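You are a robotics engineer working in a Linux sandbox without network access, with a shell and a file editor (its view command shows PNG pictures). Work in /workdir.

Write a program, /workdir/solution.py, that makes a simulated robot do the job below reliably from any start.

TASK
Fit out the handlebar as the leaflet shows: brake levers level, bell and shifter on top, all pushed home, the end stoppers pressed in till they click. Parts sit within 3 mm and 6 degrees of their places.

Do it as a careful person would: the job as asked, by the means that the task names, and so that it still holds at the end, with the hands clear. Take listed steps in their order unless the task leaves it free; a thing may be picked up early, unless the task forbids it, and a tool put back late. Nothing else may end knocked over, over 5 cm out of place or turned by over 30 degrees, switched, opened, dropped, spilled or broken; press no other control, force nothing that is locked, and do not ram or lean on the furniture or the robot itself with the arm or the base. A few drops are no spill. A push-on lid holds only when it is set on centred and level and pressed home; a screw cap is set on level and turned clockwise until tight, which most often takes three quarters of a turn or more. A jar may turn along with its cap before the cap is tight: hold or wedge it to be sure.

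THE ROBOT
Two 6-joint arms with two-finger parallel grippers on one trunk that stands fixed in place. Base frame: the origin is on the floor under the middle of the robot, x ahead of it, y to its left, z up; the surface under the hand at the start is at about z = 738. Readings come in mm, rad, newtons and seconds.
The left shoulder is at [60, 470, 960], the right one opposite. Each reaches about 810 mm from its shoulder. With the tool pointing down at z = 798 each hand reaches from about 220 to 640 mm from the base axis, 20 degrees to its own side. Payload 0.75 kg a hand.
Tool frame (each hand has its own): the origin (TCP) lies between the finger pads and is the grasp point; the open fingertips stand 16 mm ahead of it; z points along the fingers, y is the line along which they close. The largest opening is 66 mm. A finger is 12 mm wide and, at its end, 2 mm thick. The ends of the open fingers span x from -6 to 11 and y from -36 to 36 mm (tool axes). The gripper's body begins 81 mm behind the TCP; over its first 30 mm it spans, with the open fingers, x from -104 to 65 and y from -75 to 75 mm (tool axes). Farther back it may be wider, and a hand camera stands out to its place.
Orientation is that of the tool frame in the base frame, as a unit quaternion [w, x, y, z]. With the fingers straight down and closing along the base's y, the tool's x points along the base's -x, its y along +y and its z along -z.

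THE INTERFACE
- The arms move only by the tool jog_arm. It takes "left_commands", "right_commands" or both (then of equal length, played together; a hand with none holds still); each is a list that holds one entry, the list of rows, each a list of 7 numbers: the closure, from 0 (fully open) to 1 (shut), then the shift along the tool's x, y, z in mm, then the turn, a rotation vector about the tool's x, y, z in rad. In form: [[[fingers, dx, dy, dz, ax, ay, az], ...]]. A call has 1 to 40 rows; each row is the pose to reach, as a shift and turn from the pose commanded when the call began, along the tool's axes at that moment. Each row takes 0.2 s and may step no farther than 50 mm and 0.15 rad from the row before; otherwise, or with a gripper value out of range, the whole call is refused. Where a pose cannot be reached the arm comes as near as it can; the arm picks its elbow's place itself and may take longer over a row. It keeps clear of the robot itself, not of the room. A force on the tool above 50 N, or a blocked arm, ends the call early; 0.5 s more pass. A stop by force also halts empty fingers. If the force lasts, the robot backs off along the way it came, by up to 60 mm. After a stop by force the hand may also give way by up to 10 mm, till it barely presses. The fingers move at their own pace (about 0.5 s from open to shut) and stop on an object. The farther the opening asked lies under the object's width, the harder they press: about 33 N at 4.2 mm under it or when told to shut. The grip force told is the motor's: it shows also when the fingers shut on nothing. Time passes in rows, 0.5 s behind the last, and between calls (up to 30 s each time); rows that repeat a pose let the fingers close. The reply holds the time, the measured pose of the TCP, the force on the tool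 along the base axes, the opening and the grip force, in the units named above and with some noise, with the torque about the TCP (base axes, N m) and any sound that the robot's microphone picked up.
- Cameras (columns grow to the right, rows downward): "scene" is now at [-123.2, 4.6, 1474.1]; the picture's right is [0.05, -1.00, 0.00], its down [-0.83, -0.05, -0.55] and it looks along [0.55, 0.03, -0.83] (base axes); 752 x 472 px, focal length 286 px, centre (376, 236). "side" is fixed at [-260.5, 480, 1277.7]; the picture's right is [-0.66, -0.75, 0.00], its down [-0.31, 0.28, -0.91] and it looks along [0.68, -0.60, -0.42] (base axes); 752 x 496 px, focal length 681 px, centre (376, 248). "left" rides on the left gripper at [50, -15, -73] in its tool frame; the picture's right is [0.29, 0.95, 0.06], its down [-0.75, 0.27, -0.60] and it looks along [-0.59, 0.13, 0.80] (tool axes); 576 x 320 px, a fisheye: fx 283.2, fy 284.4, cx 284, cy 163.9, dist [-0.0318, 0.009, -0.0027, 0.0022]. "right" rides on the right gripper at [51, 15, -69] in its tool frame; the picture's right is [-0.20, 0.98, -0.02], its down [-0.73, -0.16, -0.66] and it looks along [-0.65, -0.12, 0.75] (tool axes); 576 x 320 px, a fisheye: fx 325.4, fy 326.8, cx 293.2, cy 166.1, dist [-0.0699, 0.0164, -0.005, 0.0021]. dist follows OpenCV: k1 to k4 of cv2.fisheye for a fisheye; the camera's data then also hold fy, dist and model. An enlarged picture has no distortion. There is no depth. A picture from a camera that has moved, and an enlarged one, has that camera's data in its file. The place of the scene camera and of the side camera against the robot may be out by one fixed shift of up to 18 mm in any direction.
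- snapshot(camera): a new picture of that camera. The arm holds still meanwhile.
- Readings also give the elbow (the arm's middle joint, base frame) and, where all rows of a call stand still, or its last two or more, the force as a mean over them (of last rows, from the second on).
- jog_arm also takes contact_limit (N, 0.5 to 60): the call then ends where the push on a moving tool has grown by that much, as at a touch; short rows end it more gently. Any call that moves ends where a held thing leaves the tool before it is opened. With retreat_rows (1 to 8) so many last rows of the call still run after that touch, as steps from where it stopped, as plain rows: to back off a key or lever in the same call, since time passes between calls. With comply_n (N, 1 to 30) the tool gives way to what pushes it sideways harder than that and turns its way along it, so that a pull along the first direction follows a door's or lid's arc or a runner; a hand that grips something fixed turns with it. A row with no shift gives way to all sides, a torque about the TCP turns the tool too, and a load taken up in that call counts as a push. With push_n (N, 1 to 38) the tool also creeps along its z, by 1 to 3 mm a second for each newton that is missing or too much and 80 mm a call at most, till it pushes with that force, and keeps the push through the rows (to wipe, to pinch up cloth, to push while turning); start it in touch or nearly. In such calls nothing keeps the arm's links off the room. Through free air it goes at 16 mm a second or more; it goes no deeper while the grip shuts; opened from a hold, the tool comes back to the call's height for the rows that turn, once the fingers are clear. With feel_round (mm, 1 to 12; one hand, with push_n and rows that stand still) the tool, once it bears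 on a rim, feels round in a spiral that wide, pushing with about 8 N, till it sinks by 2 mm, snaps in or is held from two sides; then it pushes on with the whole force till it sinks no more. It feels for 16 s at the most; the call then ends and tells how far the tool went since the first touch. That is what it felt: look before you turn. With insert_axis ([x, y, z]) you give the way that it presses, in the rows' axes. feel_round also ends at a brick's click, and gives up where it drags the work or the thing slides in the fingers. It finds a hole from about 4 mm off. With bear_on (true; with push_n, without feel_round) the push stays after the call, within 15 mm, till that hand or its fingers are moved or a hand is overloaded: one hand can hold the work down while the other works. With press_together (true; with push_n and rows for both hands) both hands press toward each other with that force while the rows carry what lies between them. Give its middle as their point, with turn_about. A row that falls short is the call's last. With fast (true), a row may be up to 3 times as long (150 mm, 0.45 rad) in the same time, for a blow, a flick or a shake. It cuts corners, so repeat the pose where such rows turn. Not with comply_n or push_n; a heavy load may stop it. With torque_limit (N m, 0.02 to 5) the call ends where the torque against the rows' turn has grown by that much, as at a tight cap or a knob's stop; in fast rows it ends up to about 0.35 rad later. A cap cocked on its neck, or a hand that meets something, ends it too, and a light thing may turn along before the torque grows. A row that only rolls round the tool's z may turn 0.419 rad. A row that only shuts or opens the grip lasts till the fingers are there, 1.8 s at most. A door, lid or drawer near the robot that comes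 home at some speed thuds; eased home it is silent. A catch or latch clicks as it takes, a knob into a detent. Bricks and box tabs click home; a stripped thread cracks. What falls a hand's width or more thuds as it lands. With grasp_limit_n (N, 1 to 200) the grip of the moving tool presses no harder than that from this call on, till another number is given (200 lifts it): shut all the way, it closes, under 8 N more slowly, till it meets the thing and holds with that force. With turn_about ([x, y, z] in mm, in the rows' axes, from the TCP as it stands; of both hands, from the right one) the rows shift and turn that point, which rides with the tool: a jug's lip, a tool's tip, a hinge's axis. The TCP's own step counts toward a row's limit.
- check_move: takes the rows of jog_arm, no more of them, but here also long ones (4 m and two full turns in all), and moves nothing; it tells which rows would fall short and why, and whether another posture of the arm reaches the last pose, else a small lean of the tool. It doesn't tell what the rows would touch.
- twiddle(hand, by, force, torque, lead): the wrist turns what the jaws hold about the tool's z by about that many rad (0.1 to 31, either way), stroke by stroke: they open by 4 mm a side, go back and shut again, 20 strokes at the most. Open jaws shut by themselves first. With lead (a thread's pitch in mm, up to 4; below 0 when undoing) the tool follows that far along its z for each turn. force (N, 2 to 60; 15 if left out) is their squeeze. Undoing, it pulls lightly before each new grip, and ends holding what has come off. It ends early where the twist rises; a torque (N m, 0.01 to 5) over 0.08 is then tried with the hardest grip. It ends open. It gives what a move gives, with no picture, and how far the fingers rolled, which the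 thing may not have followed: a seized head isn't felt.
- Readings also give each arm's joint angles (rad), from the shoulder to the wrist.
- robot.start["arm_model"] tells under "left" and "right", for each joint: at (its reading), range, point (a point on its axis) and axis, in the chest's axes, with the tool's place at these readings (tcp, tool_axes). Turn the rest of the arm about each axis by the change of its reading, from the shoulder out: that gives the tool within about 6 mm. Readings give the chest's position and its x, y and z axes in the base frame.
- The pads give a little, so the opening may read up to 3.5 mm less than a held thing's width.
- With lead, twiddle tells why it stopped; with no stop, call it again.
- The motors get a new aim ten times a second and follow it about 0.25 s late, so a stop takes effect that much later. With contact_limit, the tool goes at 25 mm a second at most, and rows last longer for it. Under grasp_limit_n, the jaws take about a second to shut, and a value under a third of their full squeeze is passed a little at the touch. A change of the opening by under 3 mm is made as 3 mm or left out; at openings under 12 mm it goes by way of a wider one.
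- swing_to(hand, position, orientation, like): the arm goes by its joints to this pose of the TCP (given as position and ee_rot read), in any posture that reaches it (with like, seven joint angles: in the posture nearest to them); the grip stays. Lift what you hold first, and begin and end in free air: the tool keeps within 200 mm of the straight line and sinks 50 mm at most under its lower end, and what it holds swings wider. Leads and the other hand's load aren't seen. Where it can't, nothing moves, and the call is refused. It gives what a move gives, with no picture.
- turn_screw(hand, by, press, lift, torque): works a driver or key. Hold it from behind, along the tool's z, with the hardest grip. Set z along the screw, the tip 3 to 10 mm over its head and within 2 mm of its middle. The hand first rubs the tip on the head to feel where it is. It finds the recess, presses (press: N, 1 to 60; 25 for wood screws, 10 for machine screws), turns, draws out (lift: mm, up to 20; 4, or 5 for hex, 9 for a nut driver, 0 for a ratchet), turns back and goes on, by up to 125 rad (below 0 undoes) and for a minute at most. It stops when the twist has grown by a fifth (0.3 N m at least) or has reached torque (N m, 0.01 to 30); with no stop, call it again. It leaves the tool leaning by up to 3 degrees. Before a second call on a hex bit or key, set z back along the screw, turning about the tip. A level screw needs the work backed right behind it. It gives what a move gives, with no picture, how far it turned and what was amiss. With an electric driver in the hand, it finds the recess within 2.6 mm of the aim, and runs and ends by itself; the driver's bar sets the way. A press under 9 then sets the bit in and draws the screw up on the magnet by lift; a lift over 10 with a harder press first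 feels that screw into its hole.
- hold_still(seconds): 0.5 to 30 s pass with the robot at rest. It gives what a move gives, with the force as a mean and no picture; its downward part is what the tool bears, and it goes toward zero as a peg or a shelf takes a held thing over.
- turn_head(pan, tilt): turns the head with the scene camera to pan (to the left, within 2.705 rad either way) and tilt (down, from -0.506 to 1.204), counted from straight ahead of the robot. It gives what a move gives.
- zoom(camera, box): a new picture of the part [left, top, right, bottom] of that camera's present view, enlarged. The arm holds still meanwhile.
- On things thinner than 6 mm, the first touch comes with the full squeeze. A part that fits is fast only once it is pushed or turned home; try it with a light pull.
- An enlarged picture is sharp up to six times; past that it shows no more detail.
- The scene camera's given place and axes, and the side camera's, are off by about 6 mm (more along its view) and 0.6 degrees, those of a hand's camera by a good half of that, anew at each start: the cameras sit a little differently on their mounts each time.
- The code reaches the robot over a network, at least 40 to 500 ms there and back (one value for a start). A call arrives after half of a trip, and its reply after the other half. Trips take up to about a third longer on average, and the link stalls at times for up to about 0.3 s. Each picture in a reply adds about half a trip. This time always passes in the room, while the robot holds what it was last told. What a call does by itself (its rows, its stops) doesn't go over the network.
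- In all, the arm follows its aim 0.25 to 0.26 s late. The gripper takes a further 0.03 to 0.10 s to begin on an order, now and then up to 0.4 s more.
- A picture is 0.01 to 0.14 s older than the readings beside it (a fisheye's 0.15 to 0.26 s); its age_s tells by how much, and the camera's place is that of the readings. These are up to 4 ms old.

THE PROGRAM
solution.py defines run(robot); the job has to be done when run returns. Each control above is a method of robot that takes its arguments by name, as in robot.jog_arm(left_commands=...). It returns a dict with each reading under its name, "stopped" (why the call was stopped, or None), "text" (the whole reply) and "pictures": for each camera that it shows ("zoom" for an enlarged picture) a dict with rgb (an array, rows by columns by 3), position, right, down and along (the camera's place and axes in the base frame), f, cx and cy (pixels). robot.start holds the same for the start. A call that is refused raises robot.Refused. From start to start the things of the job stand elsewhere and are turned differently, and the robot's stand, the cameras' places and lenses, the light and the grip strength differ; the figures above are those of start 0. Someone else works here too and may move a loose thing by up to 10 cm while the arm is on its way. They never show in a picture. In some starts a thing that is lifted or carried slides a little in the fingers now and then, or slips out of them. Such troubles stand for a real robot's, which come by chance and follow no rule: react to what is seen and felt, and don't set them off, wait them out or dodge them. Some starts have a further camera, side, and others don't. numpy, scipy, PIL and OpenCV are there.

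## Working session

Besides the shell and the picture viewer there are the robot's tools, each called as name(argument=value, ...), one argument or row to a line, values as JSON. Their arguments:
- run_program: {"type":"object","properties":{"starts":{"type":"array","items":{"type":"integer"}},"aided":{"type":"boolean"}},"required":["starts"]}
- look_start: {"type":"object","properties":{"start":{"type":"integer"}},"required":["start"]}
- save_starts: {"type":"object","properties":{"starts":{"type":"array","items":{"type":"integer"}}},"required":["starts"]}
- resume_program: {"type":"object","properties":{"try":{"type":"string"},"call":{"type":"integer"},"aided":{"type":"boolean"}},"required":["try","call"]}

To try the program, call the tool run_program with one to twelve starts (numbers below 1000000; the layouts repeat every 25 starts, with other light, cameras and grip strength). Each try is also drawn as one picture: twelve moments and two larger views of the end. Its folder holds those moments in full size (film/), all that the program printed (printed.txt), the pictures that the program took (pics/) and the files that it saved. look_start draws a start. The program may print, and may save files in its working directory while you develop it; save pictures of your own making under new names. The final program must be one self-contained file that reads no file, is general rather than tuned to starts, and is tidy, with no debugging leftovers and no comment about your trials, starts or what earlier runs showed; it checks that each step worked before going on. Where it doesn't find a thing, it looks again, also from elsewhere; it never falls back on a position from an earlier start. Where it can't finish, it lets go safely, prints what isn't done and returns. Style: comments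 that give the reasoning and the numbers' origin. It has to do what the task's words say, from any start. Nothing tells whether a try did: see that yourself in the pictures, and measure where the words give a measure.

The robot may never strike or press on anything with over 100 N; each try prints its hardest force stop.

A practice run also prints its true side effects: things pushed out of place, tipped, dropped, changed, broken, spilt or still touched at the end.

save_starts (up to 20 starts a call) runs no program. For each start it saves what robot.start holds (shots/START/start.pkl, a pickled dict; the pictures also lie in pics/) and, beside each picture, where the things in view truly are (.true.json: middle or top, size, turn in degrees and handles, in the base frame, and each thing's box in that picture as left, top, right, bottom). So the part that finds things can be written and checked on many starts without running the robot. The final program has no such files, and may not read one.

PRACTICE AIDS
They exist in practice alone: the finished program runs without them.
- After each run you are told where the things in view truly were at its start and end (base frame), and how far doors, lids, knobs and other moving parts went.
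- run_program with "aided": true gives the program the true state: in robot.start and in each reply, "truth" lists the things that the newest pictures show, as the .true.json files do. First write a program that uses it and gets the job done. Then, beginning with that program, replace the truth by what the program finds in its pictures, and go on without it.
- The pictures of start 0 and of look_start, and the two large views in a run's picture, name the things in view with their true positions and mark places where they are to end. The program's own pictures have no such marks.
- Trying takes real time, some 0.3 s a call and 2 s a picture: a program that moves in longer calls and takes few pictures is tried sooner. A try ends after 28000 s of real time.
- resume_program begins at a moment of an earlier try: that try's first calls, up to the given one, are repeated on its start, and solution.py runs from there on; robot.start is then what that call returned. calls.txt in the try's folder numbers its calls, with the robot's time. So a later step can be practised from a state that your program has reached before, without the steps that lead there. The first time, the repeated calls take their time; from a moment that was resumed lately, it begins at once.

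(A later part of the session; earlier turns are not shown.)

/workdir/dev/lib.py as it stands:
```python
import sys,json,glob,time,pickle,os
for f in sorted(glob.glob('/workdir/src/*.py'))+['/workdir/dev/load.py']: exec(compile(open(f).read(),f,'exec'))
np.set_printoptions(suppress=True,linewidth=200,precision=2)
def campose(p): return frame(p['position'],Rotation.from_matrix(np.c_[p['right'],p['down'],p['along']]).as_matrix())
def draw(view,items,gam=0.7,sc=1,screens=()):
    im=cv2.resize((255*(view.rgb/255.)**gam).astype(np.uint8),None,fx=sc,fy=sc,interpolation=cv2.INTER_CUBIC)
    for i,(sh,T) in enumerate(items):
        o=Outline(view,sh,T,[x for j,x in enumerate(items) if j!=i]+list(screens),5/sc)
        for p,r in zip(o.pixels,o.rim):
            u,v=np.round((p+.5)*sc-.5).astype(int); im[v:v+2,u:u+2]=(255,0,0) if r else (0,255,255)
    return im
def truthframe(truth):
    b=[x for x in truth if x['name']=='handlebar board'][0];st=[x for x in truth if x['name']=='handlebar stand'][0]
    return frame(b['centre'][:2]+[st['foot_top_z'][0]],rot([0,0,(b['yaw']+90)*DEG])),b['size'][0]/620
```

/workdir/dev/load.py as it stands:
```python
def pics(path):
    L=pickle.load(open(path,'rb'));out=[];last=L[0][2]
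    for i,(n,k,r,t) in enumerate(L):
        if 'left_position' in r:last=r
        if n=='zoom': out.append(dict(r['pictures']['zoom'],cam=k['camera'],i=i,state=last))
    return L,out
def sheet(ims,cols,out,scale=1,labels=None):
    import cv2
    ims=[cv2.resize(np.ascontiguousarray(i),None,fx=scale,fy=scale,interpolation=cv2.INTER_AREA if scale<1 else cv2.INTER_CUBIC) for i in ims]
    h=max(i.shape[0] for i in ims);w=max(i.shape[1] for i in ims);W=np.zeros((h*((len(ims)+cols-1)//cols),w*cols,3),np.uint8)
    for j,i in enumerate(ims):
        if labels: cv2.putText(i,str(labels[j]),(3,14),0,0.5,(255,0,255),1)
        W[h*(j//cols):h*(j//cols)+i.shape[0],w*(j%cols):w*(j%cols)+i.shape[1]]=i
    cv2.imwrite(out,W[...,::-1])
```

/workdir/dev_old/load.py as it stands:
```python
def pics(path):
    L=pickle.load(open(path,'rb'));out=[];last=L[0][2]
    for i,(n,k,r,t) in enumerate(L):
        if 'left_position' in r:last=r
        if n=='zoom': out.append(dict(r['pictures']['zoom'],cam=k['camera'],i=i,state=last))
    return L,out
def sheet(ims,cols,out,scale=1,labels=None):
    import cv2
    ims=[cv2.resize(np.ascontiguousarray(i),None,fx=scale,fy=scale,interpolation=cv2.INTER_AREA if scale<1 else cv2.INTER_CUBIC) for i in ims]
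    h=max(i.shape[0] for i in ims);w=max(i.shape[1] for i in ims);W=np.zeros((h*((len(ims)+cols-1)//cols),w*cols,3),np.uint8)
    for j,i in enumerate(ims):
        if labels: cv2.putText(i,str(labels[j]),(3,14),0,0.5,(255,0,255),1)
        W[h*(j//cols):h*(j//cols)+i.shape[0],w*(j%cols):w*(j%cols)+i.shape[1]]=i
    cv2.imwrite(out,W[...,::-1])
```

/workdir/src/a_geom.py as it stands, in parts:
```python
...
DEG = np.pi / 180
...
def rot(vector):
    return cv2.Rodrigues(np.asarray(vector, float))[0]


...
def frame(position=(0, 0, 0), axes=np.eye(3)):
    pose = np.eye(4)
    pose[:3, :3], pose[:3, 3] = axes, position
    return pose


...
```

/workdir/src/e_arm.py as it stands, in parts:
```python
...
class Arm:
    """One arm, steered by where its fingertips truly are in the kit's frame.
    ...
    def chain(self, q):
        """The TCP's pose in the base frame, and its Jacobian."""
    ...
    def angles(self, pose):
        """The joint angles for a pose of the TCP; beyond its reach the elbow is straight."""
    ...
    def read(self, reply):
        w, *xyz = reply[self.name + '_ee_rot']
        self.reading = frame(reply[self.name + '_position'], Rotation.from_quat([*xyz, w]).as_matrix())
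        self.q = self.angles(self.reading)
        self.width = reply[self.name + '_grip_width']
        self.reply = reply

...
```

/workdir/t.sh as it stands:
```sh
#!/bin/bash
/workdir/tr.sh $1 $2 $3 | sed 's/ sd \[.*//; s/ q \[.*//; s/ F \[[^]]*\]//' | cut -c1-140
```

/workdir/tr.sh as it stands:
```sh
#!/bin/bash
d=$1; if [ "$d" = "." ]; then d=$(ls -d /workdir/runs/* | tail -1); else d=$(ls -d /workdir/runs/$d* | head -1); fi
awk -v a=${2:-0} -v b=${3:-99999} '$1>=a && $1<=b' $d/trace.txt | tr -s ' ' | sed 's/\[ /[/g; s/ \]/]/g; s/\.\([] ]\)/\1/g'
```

```bash
cd /workdir; ./t.sh 016_start9 355 380 | grep -E "fit|PART"; ./t.sh 016_start18 135 182 | grep -E "fit|PART|l bear|TEXT"; python ov.py 016_start18 135 182 0.7 5; cp v/o.png v/o2.png; python ov.py 016_start9 355 380 1 3
```

```text
360 fit stand 0.59 n307 [-1.1 -0.1 -0.1] [-0 0.1 0.1] chi 0.8
360 fit stand 0.61 n319 [-1 -0 -0.2] [-0 0 0.1] chi 0.6
360 fit grip 0.68 n148 [-0.3 -0.7 -0.5] [0.1 0 -0] chi 1.5
360 PART right grip (true [561 -153 881]) [-0.1 -183.7 -0.6] axis [-0 0.1] roll -20.0
363 fit stand 0.59 n468 [1 -0.9 -0.5] [-0 -0.1 -0.1] chi 0.8
363 fit stand 0.60 n474 [1 -0.9 -0.5] [-0.1 -0.1 -0.1] chi 0.7
367 fit stopper 0.77 n52 [-0.3 -2.5 -0.3] [0.1 0 -0] chi 0.3
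367 PART left stopper (true [333 57 784]) [-216.9 47.9 -99.6] axis [0 0.1] roll 0.0
369 fit stopper 0.77 n62 [0.3 -0.8 0.1] [-0.2 0 -0.2] chi 0.4
369 PART left stopper (true [333 57 784]) [-216.6 47.1 -99.5] axis [0.3 -0.1] roll 0.0
374 fit stopper 0.84 n66 [0 -0.1 0] [0.2 0 0.3] chi 0.1
374 PART left stopper (true [334 58 828]) [-215.9 47.7 -54] axis [-0 0.2] roll -0.3
376 fit stand 0.38 n226 [1.1 -0.2 -0.6] [0.1 -0.1 -0] chi 0.6
376 fit stand 0.39 n231 [1.3 -0.1 -0.6] [0.1 -0 0.1] chi 0.5
376 fit stopper 0.78 n64 [-0.1 0.4 0.3] [-0.7 -0 0.1] chi 0.4
376 PART left stopper (true [527 305 880]) [-1.5 287.7 -1.8] axis [0.3 -0.5] roll 0.2
378 fit stand 0.36 n230 [0.1 -0.4 0.1] [-0 0 0] chi 0.4
378 fit stand 0.36 n226 [0.2 -1 0.1] [-0 0.1 0.1] chi 0.5
137 fit stand 0.73 n225 [0.2 -0.4 0.1] [0.1 0 0.1] chi 0.6
137 fit lever 0.74 n108 [0.1 -0.5 -0.3] [-0 -0.2 -0.1] chi 0.8
137 PART right lever (true [614 33 872] |roll| 0.0) [0.1 -94.5 -0.3] axis [0.1 -0] roll -0.4
140 fit stand 0.69 n377 [0.3 -0.5 -0.3] [0 -0.1 0.1] chi 0.6
144 fit bell 0.73 n94 [0.8 -0.7 1.3] [-0.8 0.4 0.1] chi 1.0
144 PART left bell (true [413 184 785] |roll| -1.1) [-140.2 70.2 -102.8] axis [-0.1 -0.8] roll 0.5
146 fit bell 0.70 n111 [-0.3 0.4 -0.4] [0.3 -0.1 -0.1] chi 0.3
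146 PART left bell (true [413 184 785] |roll| -1.1) [-140.5 70.6 -103.2] axis [-0 -0.5] roll 0.3
150 fit bell 0.64 n99 [2.7 -0.4 0.1] [3.1 -1.8 0.3] chi 1.6
150 PART left bell (true [414 183 828] |roll| -0.3) [-137.4 70.1 -57.6] axis [-0.6 2.6] roll -1.6
152 fit stand 0.77 n70 [0.8 1.4 1.3] [-0.2 -0.2 -0.2] chi 1.3
152 fit bell 0.64 n96 [0.6 0.8 -1.4] [3.4 0.4 1.4] chi 1.7
152 PART left bell (true [497 401 879] |roll| 1.1) [-4 275.5 -4.4] axis [-1.5 3.5] roll 0.7
154 fit stand 0.78 n101 [-0.4 -0.1 0.5] [-0.1 -0 0] chi 0.6
154 fit bell 0.61 n92 [0.1 0.1 0] [0.4 -0.3 0.2] chi 0.2
154 PART left bell (true [505 384 885] |roll| 0.3) [1.3 255.2 1.6] axis [-0 0.4] roll -0.2
162 fit stand 0.73 n91 [0.2 -0.2 0.4] [-0 0 0] chi 0.6
162 fit bell 0.66 n99 [-0.3 0 0] [-0.1 1.8 0.2] chi 1.0
162 PART left bell (true [510 359 884] |roll| 1.1) [-0.3 228 0] axis [-0.2 -0.1] roll 1.9
164 fit stand 0.73 n122 [0.3 -0.5 -0] [0 0 0.2] chi 0.7
164 fit bell 0.65 n97 [-0.2 -0 -0.4] [0 0.9 -0.1] chi 1.1
164 PART left bell (true [516 331 883] |roll| 1.1) [-0.2 197.8 -0.4] axis [0.1 0] roll 1.1
166 fit stand 0.72 n202 [0.2 -0.1 -0] [0.1 0.1 0] chi 0.9
166 fit bell 0.69 n105 [-0.1 0 0.2] [0.1 1.3 0] chi 0.6
166 PART left bell (true [525 293 884] |roll| 0.3) [-0.1 157.3 0.2] axis [-0 0.1] roll 1.3
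168 fit stand 0.75 n195 [-0.5 0.3 0.2] [-0 0 -0.2] chi 1.0
168 fit bell 0.67 n103 [-0.2 -0 -0.4] [0.2 1 -0.2] chi 1.3
168 PART left bell (true [533 256 883] |roll| 1.1) [-0.2 116.5 -0.4] axis [0.2 0.2] roll 1.4
169 l bear [-0 -2 -0] at [96.3 113.1 149] err [0.2 -4 0.2] [0 0.2 0] P [5 -4 -3] w 40.0
170 fit stand 0.77 n191 [-0.1 -0.1 0.1] [-0 -0 0] chi 0.6
170 fit bell 0.68 n105 [0 0.1 0.2] [0.2 0.7 0.2] chi 0.5
170 PART left bell (true [534 252 884] |roll| 1.1) [0 112.5 0.2] axis [-0.2 0.2] roll 1.0
171 l bear [-0 -4 -0] at [97.6 112.5 148.8] err [1.5 -0.6 0] [0.3 0.4 0.1] P [3 -6 4] w 40.0
172 fit stand 0.77 n192 [-0.1 -0 0] [0 -0 -0.1] chi 0.6
172 fit bell 0.65 n104 [0.1 0.3 -0.1] [0.8 2.6 0.3] chi 1.1
172 PART left bell (true [535 252 884] |roll| 2.5) [0.1 112.5 -0.1] axis [-0.3 0.8] roll 3.0
173 l bear [-0 -6 -0] at [102.9 111.8 148.3] err [6.7 -1.2 -0.6] [0.1 -0.1 0.2] P [-1 -7 -1] w 40.0
174 fit stand 0.72 n194 [0.5 -0.6 0.3] [-0.1 -0 0.1] chi 1.4
174 fit bell 0.47 n80 [0.1 0.8 -0.1] [1.8 3.1 -0.9] chi 1.7
174 PART left bell (true [537 252 884] |roll| 11.8) [0.1 112.3 -0.1] axis [1 1.7] roll 3.0
176 l bear [-0 -8 -0] at [106.1 111.6 147.5] err [4.7 -1.2 -1.1] [0.4 0.1 -0.3] P [-3 -7 6] w 40.0
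177 fit stand 0.73 n181 [-0.3 0.3 0] [0 0 -0.1] chi 0.6
177 fit bell 0.45 n81 [0.4 0.9 -0.6] [2.7 1.8 -2.3] chi 3.0
177 PART left bell (true [539 252 884] |roll| 17.7) [0.4 112.1 -0.6] axis [2.3 2.7] roll 1.9
179 l bear [-0 -10 -0] at [107.9 111.4 147] err [2.6 -1.6 -1.3] [0.7 0.4 -0.2] P [3 -12 9] w 39.7
180 fit stand 0.70 n162 [0.3 -0.4 0] [-0 0 0.1] chi 0.7
180 fit bell 0.37 n65 [0.5 0.5 -0.6] [1.9 2.2 -0.8] chi 2.5
180 PART left bell (true [540 252 884] |roll| 19.4) [2.2 111.1 -1.2] axis [0.3 0.7] roll 0.4
```

View /workdir/v/o.png

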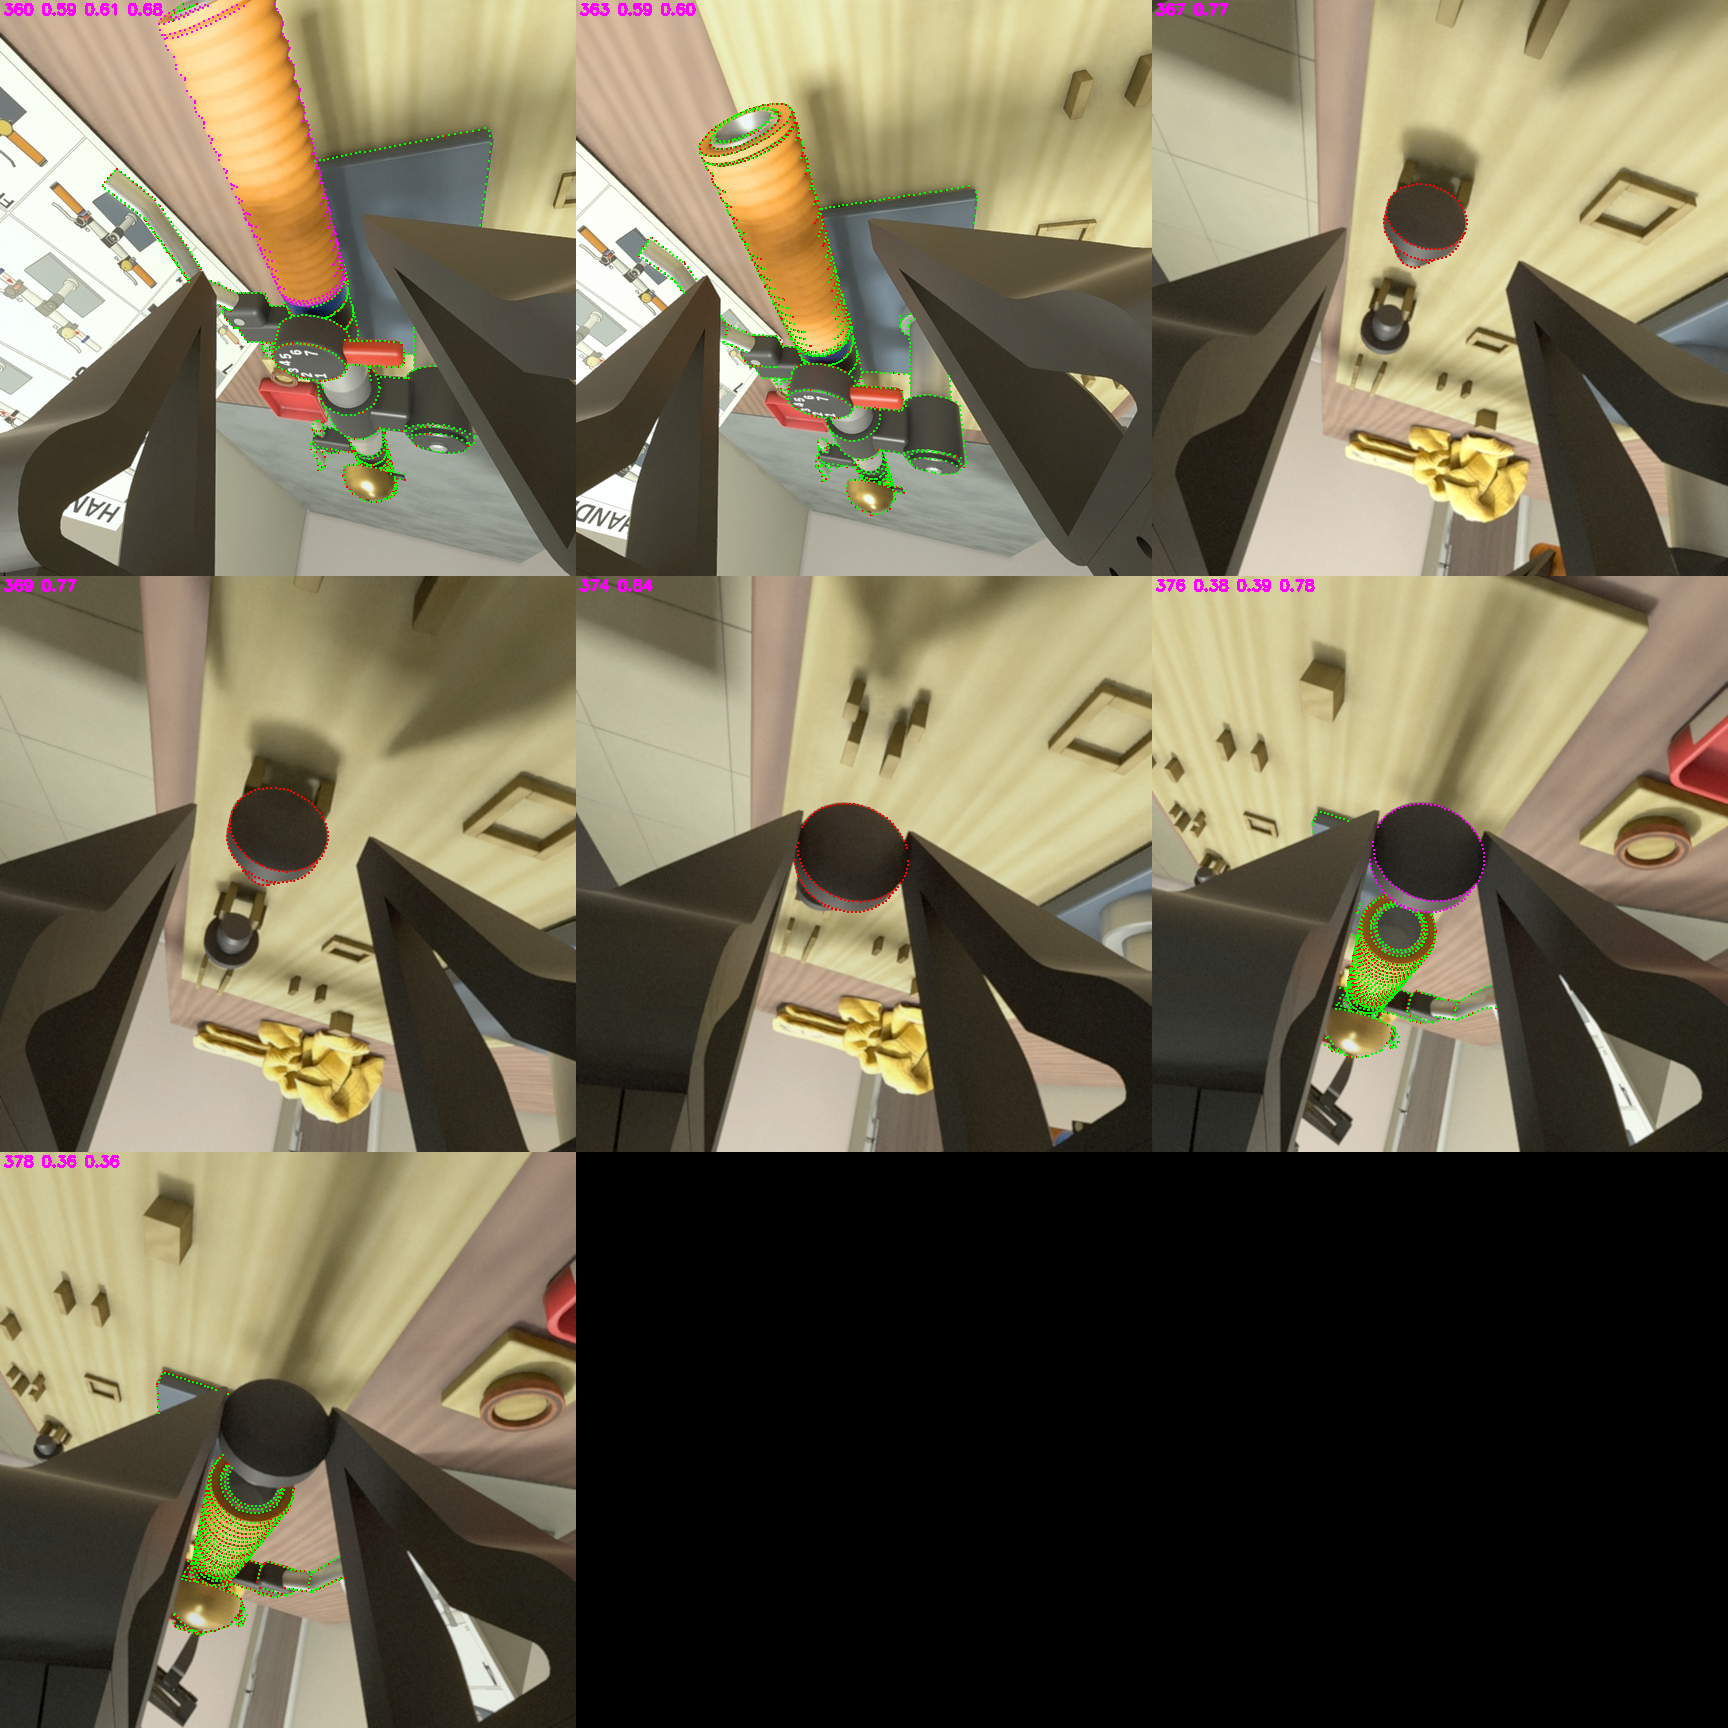

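View /workdir/v/o2.png

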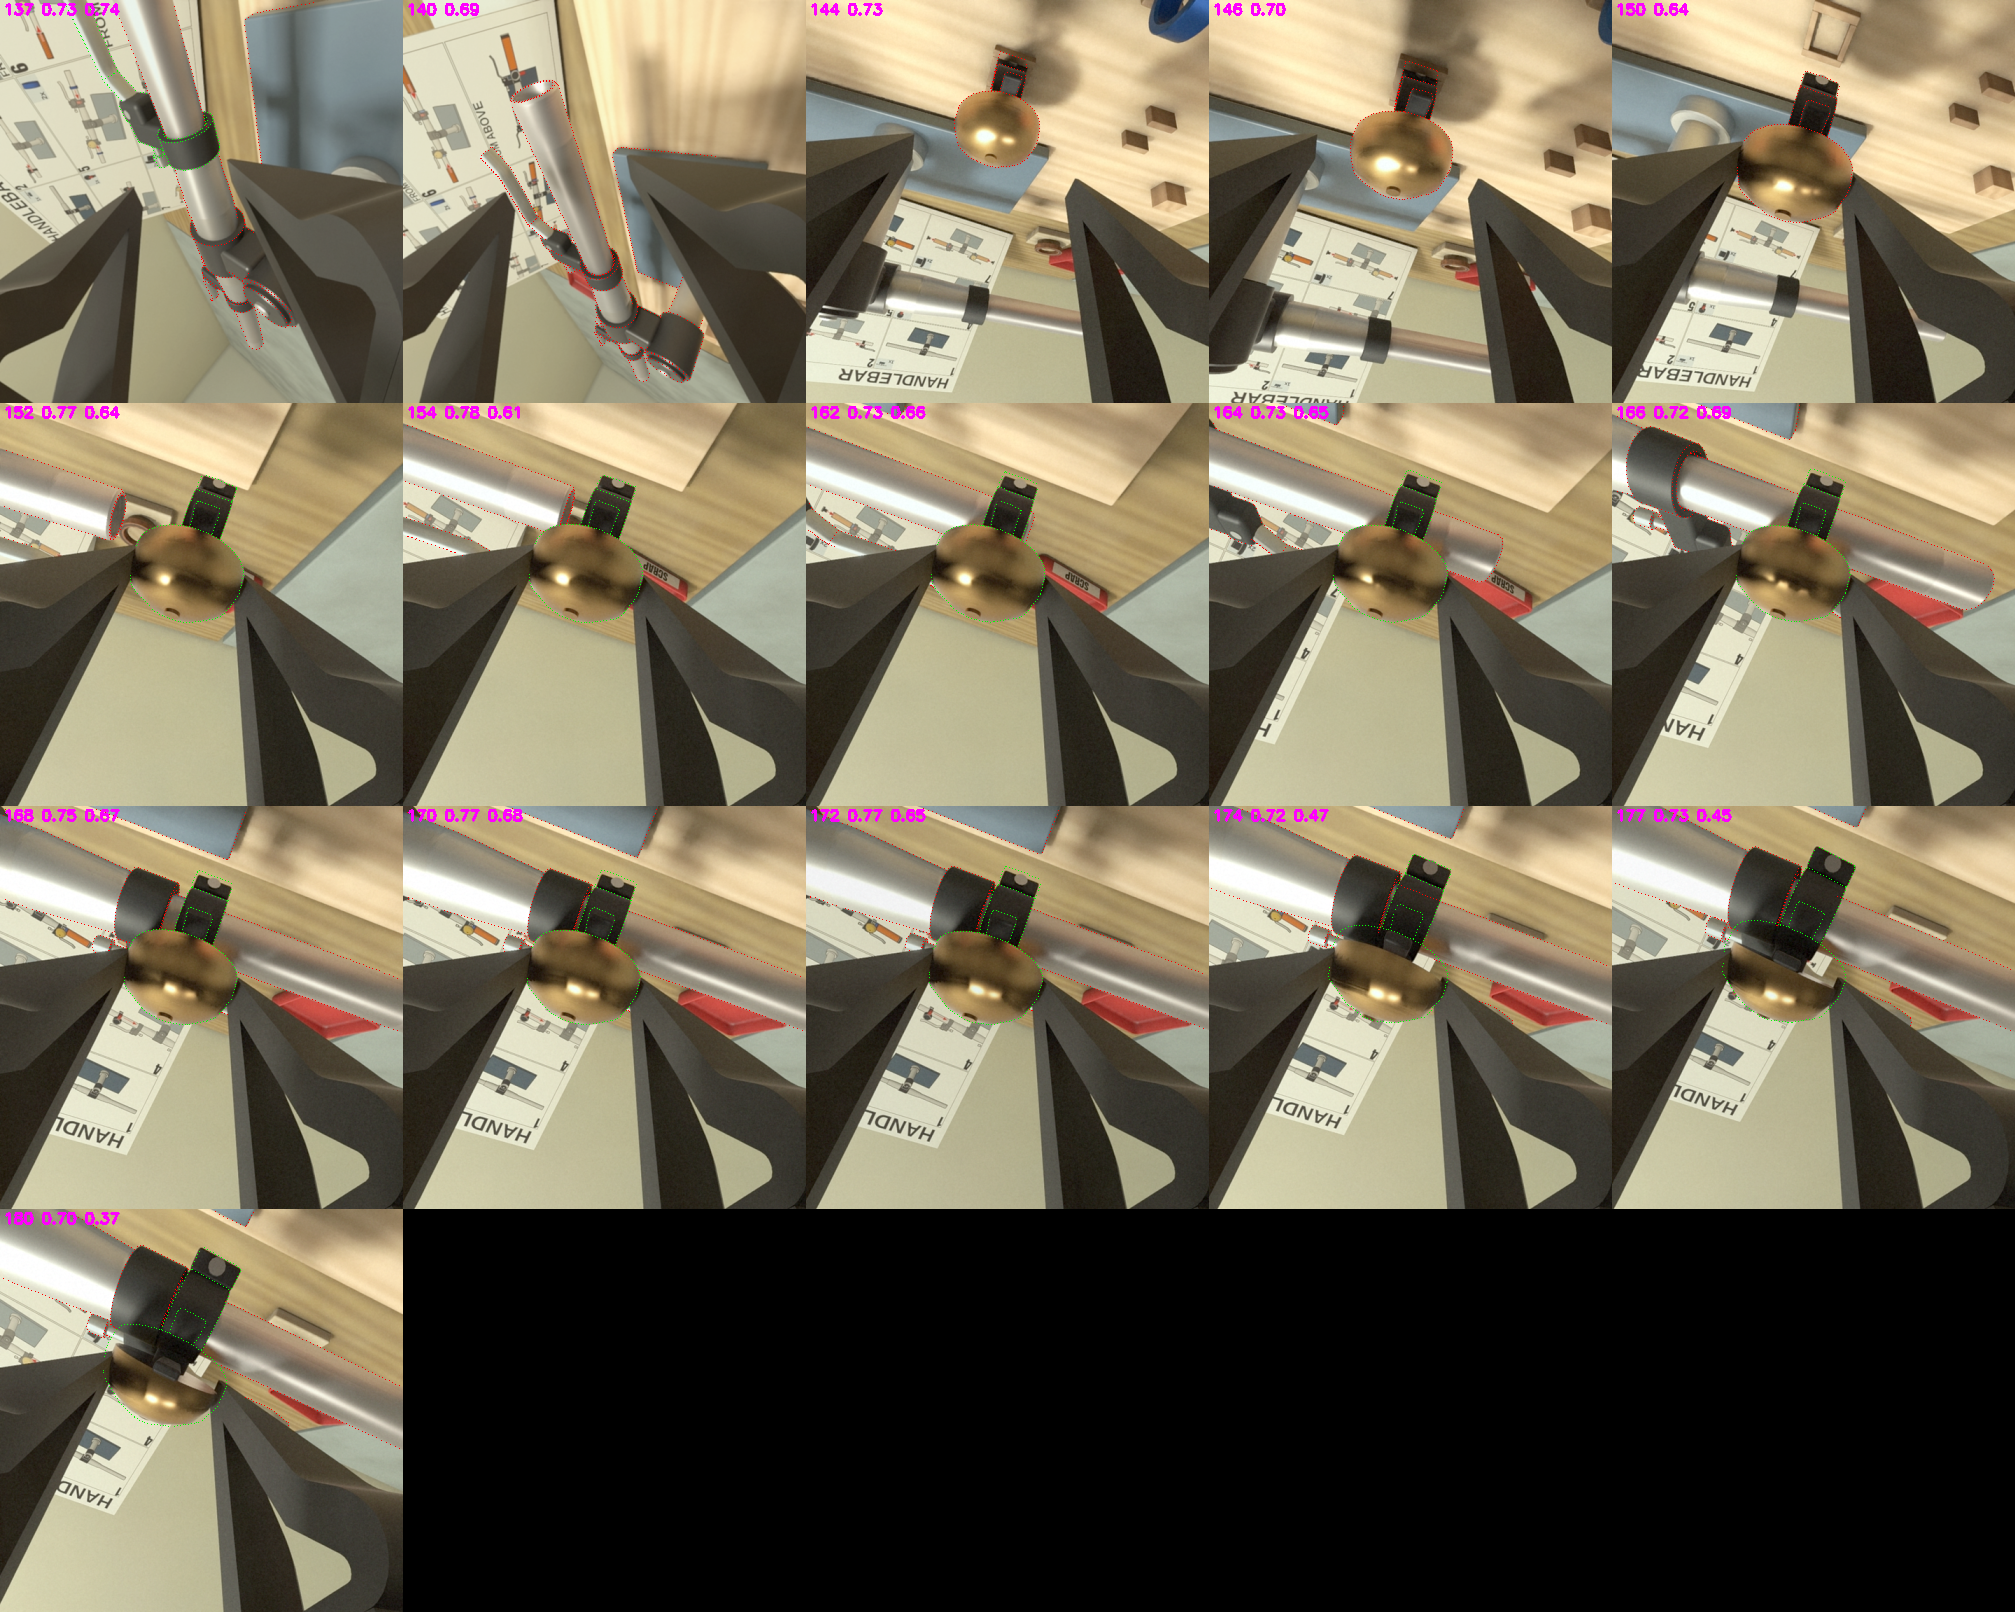

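```bash
cd /workdir && cat > jl.py <<'E'
exec(open('/workdir/dev/lib.py').read())
class R: start=pickle.load(open('/workdir/shots/9/start.pkl','rb'))
np.set_printoptions(precision=1)
run=glob.glob('/workdir/runs/'+sys.argv[1]+'*')[0];name=sys.argv[2];side=1 if name=='left' else -1;lo,hi=int(sys.argv[3]),int(sys.argv[4])
cps=[pickle.load(open(f,'rb')) for f in glob.glob(run+'/cp_*.pkl')];st=max((c for c in cps if c['n']<=lo),key=lambda c:c['n'])
L,F=pickle.load(open(run+'/log.pkl','rb'))
a=Arm(R,name,side);a.__dict__.update(st['arms'][side]);cmd=a.chain(a.aim)[0];q0=None;print(a.lags.T*1e3)
for n,fn,k,r in L:
    if n>st['n'] and fn=='jog_arm' and name+'_commands' in k:
        row=np.array(k[name+'_commands'][0][-1]);cmd=cmd@frame(row[1:4],rot(row[4:]))
        q0=a.q;a.read(r);aim=a.angles(cmd)
        if lo<=n<=hi: print(n,len(k[name+'_commands'][0]),'lag',np.round((aim-a.q)*1e3),'moved',np.round((a.q-q0)*1e3),np.round(r[name+'_wrist_force']),np.round(a.q/DEG))
E
python jl.py 016_start18 left 150 180 | tr -s ' ' | sed 's/\.\([] ]\)/\1/g'; ./t.sh 016_start9 130 250 | grep -E "PART|bear|TEXT" | grep -v "w 21"
```

```text
[[ -0.3 -23.6 -7.6 -0.5 1.7 -0.4]
 [ 3.5 19.1 8.3 3.2 4 3.7]]
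151 15 lag [ 5 -1 -27 -8 11 13] moved [ 642 -233 138 -393 -212 898] [-10 0 0] [-13 20 103 17 32 -35]
153 8 lag [ -2 -4 -13 -2 -9 1] moved [ -5 4 -19 -101 -32 83] [-10 3 -0] [-13 20 102 11 30 -31]
155 7 lag [ -0 -2 -15 -7 -4 7] moved [-14 5 -4 -1 1 -21] [-10 3 -0] [-14 21 102 11 31 -32]
156 4 lag [ 2 -5 -7 -4 0 3] moved [ 5 -1 0 -3 -7 16] [ 2 -2 4] [-13 21 102 11 30 -31]
157 4 lag [ -4 -5 -10 5 0 -4] moved [-0 4 0 -2 11 -1] [-10 2 -0] [-13 21 102 11 31 -31]
158 4 lag [ -1 -33 -12 -4 -2 5] moved [ -4 -8 0 10 -10 -12] [ 5 -1 -4] [-14 20 102 11 30 -32]
159 4 lag [ 4 -4 -14 -6 2 10] moved [ 2 8 -2 -6 6 5] [-7 0 0] [-13 21 102 11 31 -31]
160 11 lag [ -5 -4 -14 -0 -0 1] moved [-22 13 -21 21 11 -37] [-8 4 -2] [-15 22 101 12 31 -34]
161 7 lag [ -6 -4 -14 3 -0 -4] moved [-25 15 -22 18 12 -37] [-10 6 -2] [-16 22 99 13 32 -36]
163 11 lag [ -3 -4 -15 -2 -5 6] moved [ -76 34 -37 110 3 -157] [-10 5 1] [-21 24 97 20 32 -45]
165 14 lag [ -4 -4 -14 4 -1 -3] moved [ -85 59 -86 76 43 -132] [-10 7 -2] [-25 28 92 24 34 -52]
167 14 lag [ -6 -5 -14 15 4 -18] moved [-73 67 -95 51 40 -92] [-11 8 0] [-30 32 87 27 37 -57]
169 5 lag [ -2 -12 -3 3 -12 -2] moved [-12 2 4 41 -10 -47] [2 1 2] [-30 32 87 29 36 -60]
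171 5 lag [-14 -10 -6 9 -18 -15] moved [ -2 1 3 19 -8 -14] [-3 6 3] [-30 32 87 30 36 -61]
173 5 lag [-24 -21 2 -4 -16 -6] moved [ -6 0 29 115 -54 -108] [6 4 5] [-31 32 89 37 33 -67]
176 5 lag [-29 -18 -5 6 -20 -22] moved [ -6 -2 34 137 -49 -150] [3 6 1] [-31 32 91 45 30 -76]
179 5 lag [-31 -17 -6 20 -33 -33] moved [ -6 0 20 98 -19 -145] [-3 10 4] [-31 32 92 50 29 -84]
135 PART right lever (true [584 -99 882] |roll| 0.7) [0.1 -94.1 0.1] axis [-0.1 1.1] roll -0.2
142 PART left bell (true [400 86 790] |roll| 0.0) [-140 70.5 -103.4] axis [-0 -0.1] roll 0.3
144 PART left bell (true [400 86 790] |roll| 0.0) [-140.2 70.1 -103.5] axis [-0 -0.1] roll 0.7
148 PART left bell (true [400 86 835] |roll| 1.1) [-138.5 70.5 -58.7] axis [-0.1 1.1] roll -1.0
150 PART left bell (true [521 297 891] |roll| 2.4) [-3.1 274.9 -2.8] axis [-0.2 -0.3] roll 2.0
152 PART left bell (true [524 280 893] |roll| -0.8) [1.4 257.3 -0.6] axis [0.2 -0.2] roll -1.0
156 PART left bell (true [527 251 893] |roll| 1.1) [-0 227.5 -0.4] axis [-0.5 0.1] roll 1.4
158 PART left bell (true [528 221 893] |roll| 2.2) [-0 197.1 -0.3] axis [0.1 0] roll -0.7
160 PART left bell (true [531 182 893] |roll| 1.1) [-0.3 157.1 -0.4] axis [0.1 -0] roll -0.7
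162 PART left bell (true [534 142 892] |roll| 1.1) [-0.2 116.5 -0.5] axis [-0.1 0.1] roll -0.4
163 l bear [-0 -2 -0] at [95.3 114.3 149.9] err [-0.5 -2.3 -0.3] [-0.1 -0.3 -0] P [-3 0 -0] w 41.3
164 PART left bell (true [534 140 893] |roll| 0.3) [-0.2 114.4 -0.4] axis [0 -0.1] roll -0.4
165 l bear [-0 -4 -0] at [95.8 112.8 150] err [0 -1.7 -0.4] [0.2 -0.2 0.1] P [2 -6 -6] w 41.3
166 PART left bell (true [535 138 893] |roll| 1.1) [-0 112.4 -0.2] axis [0.4 -0.6] roll -0.3
167 l bear [-0 -6 -0] at [96.2 112.2 149.9] err [0.3 -0.3 -0.4] [0.2 -0.1 0] P [-0 -6 -2] w 41.3
168 PART left bell (true [535 138 893] |roll| 0.3) [0.1 112.2 -0.3] axis [0.1 0.1] roll 0.1
170 l bear [-0 -8 -0] at [96.3 112.1 150] err [0.3 -0.2 -0.2] [0.3 0.1 -0.2] P [0 -9 -0] w 41.3
171 PART left bell (true [535 138 893] |roll| 0.3) [-0 112.1 -0.2] axis [0.1 0.4] roll 0.3
173 l bear [-0 -10 -0] at [96.3 111.9 150.1] err [0.2 -0.4 -0.1] [0.4 0.3 -0.2] P [2 -12 -1] w 41.3
174 PART left bell (true [536 138 893] |roll| 0.3) [0.1 112.1 -0.2] axis [0.1 0.5] roll 0.7
176 TEXT jog_arm None ['heard: snap']
176 l bear [-0 -12 -0] at [96.6 110.7 150.2] err [0.7 -1.5 -0.1] [0.6 -0.2 -0.2] P [4 -15 -9] w 41.3
177 PART left bell (true [536 137 893] |roll| 0.3) [-0.1 111 -0.1] axis [0.3 0.2] roll 0.6
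178 l bear [-0 -8 -0] at [96.1 111.2 150.2] err [0 0.1 0] [-0 -0 0] P [-3 -7 3] w 41.3
180 l bear [-0 -0 -0] at [96 111.4 150.2] err [-0.1 0.2 -0] [0.1 -0.1 0.1] P [1 -1 -2] w 41.3
187 PART left bell (true [536 137 893] |roll| 0.0) [-0.2 111 0] axis [0.1 -0.4] roll 0.4
194 PART right shifter (true [403 -52 785] |roll| 0.0) [-139 -70.9 -103.6] axis [0.4 -0] roll -0.4
196 PART right shifter (true [403 -52 785] |roll| 0.0) [-138.5 -70.7 -103.5] axis [0.1 -0.1] roll -0.5
201 PART right shifter (true [403 -52 829] |roll| 1.0) [-137.8 -71.6 -59] axis [-0.1 -0.6] roll -1.0
203 PART right shifter (true [550 -245 886] |roll| 2.0) [-4 -275.5 -2.4] axis [0.4 -0.5] roll 0.7
205 PART right shifter (true [552 -228 888] |roll| 1.0) [-1.5 -258.4 -0.8] axis [0.2 -0.3] roll 0.3
209 PART right shifter (true [553 -200 888] |roll| -0.6) [1.1 -230.5 -0.1] axis [0.5 0.4] roll 0.0
212 PART right shifter (true [552 -196 888] |roll| 1.4) [0.1 -226 0.3] axis [0.1 0.3] roll -0.6
214 PART right shifter (true [550 -166 888] |roll| 0.4) [0.2 -196.2 -0.1] axis [0.3 0.7] roll -0.4
216 PART right shifter (true [548 -127 888] |roll| 0.4) [0.1 -156.4 -0.1] axis [0.1 0.5] roll -0.3
218 PART right shifter (true [545 -88 888] |roll| 1.0) [-0.2 -116.2 -0.1] axis [0 0.1] roll 0.5
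219 r bear [0 2 0] at [98.3 -112.9 150.8] err [-0.1 3.4 0.5] [0.4 -0.2 0.1] P [-2 0 -0] w 31.7
220 PART right shifter (true [545 -85 888] |roll| 1.4) [-0.1 -112.6 0.4] axis [-0.1 0.4] roll -0.0
221 r bear [0 4 0] at [98.4 -112 149.9] err [-0 0.6 -0.4] [0.1 -0.1 0.1] P [-4 2 2] w 31.7
222 PART right shifter (true [545 -84 887] |roll| 1.0) [-0 -112.3 -0.3] axis [-0.1 0] roll -0.1
223 TEXT jog_arm None ['heard: snap']
223 r bear [0 6 0] at [98.6 -111.2 150.5] err [0.1 1.1 0.3] [-0.1 -0.1 0.4] P [-4 4 3] w 31.7
224 PART right shifter (true [545 -83 888] |roll| 1.0) [-0.1 -111.5 0.1] axis [-0.4 -0.1] roll 0.0
225 r bear [0 0 0] at [98.2 -111.5 150.5] err [-0 -0.1 -0] [0 0.1 0] P [0 0 0] w 31.5
232 PART right shifter (true [544 -83 888] |roll| 1.0) [-0 -111.6 -0.1] axis [0.3 -0.1] roll 0.3
235 PART left collar (true [328 131 784]) [-215.9 119 -99.3] axis [0 0.3] roll -0.0
237 PART left collar (true [328 131 784]) [-215.7 119.4 -98.8] axis [-0.1 0.4] roll -0.0
241 PART left collar (true [329 131 828]) [-214.9 119.9 -53.6] axis [-0.7 0] roll -0.2
243 PART left collar (true [527 297 880]) [-1.7 277.3 -1.5] axis [0.2 0.3] roll 0.0
245 PART left collar (true [531 274 881]) [-0 253 -0.5] axis [0 0.9] roll 0.1
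249 PART left collar (true [532 266 881]) [0.6 243.8 -0.1] axis [0.1 0.4] roll -0.1
```

```bash
cd /workdir && for d in runs/016_*; do grep " fit " $d/trace.txt | awk '{t=$NF; sub("s","",t); a[$3]+=t; n[$3]++} END{for(k in a) printf "%s %d %.0fs; ",k,n[k],a[k]; print ""}'; ls -l --time-style=full-iso $d/cp_*.pkl $d/log.pkl | awk '{print substr($7,1,8),$9}' | sort; done; grep -c zoom runs/016_start9/calls.txt; du -sh runs; df -h . | tail -1; ./t.sh 016_start9 | grep -E "TEXT|wiggle|CHECK" | cut -c1-100;  ./t.sh 016_start18 | grep -A1 -E "TEXT" | cut -c1-100
```

```text
bell 14 2s; stand 44 5s; kit 8 3s; lever 35 4s; ? 4 0s; 
02:56:22 runs/016_start18/cp_cal.pkl
03:00:03 runs/016_start18/cp_left_lever.pkl
03:03:00 runs/016_start18/cp_right_lever.pkl
03:04:59 runs/016_start18/log.pkl
shifter 14 2s; bell 16 2s; stand 115 49s; kit 8 3s; stopper 4 2s; lever 35 4s; ? 4 0s; grip 20 8s; collar 22 4s; 
02:56:12 runs/016_start9/cp_cal.pkl
02:59:01 runs/016_start9/cp_left_lever.pkl
03:01:50 runs/016_start9/cp_right_lever.pkl
03:03:46 runs/016_start9/cp_left_bell.pkl
03:05:48 runs/016_start9/cp_right_shifter.pkl
03:07:08 runs/016_start9/cp_left_collar.pkl
03:08:30 runs/016_start9/cp_right_collar.pkl
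03:09:57 runs/016_start9/cp_left_grip.pkl
03:11:31 runs/016_start9/cp_right_grip.pkl
03:12:32 runs/016_start9/log.pkl
126
738M	runs
/dev/vda        252G  4.6G   77G   6% /
22 CHECKPOINT cal
68 TEXT jog_arm None ['heard: snap']
80 CHECKPOINT left_lever
124 TEXT jog_arm None ['heard: snap']
136 CHECKPOINT right_lever
176 TEXT jog_arm None ['heard: snap']
188 CHECKPOINT left_bell
210 r wiggle at [98.2 -224.7 150.2] err [0.5 -0.3 -0.2] [0.2 -0.1 0] P [-3 -1 2] w 31.7
223 TEXT jog_arm None ['heard: snap']
233 CHECKPOINT right_shifter
250 l wiggle at [93.5 241.3 120.3] err [-0.7 -0.1 0.5] [-0.1 0.1 0.3] P [1 -0 -2] w 29.1
266 CHECKPOINT left_collar
282 r wiggle at [97.4 -238.2 118.8] err [-0.4 0.3 -0.5] [0.2 -0 -0.1] P [-0 -0 -2] w 29.1
298 CHECKPOINT right_collar
328 CHECKPOINT left_grip
361 CHECKPOINT right_grip
72 TEXT jog_arm None ['heard: snap']
72 l bear [-0 -15 -0] at [98.6 94 122.7] err [-0.1 -0.8 -0.2] [-0.1 0.3 0.1] P [-0 -15 4] w 28.2
--
126 TEXT jog_arm None ['heard: snap']
126 r bear [0 12 0] at [98.9 -92.9 122.8] err [0.1 1.2 -0.3] [-0.3 0.1 0] P [5 15 -2] w 28.2
```

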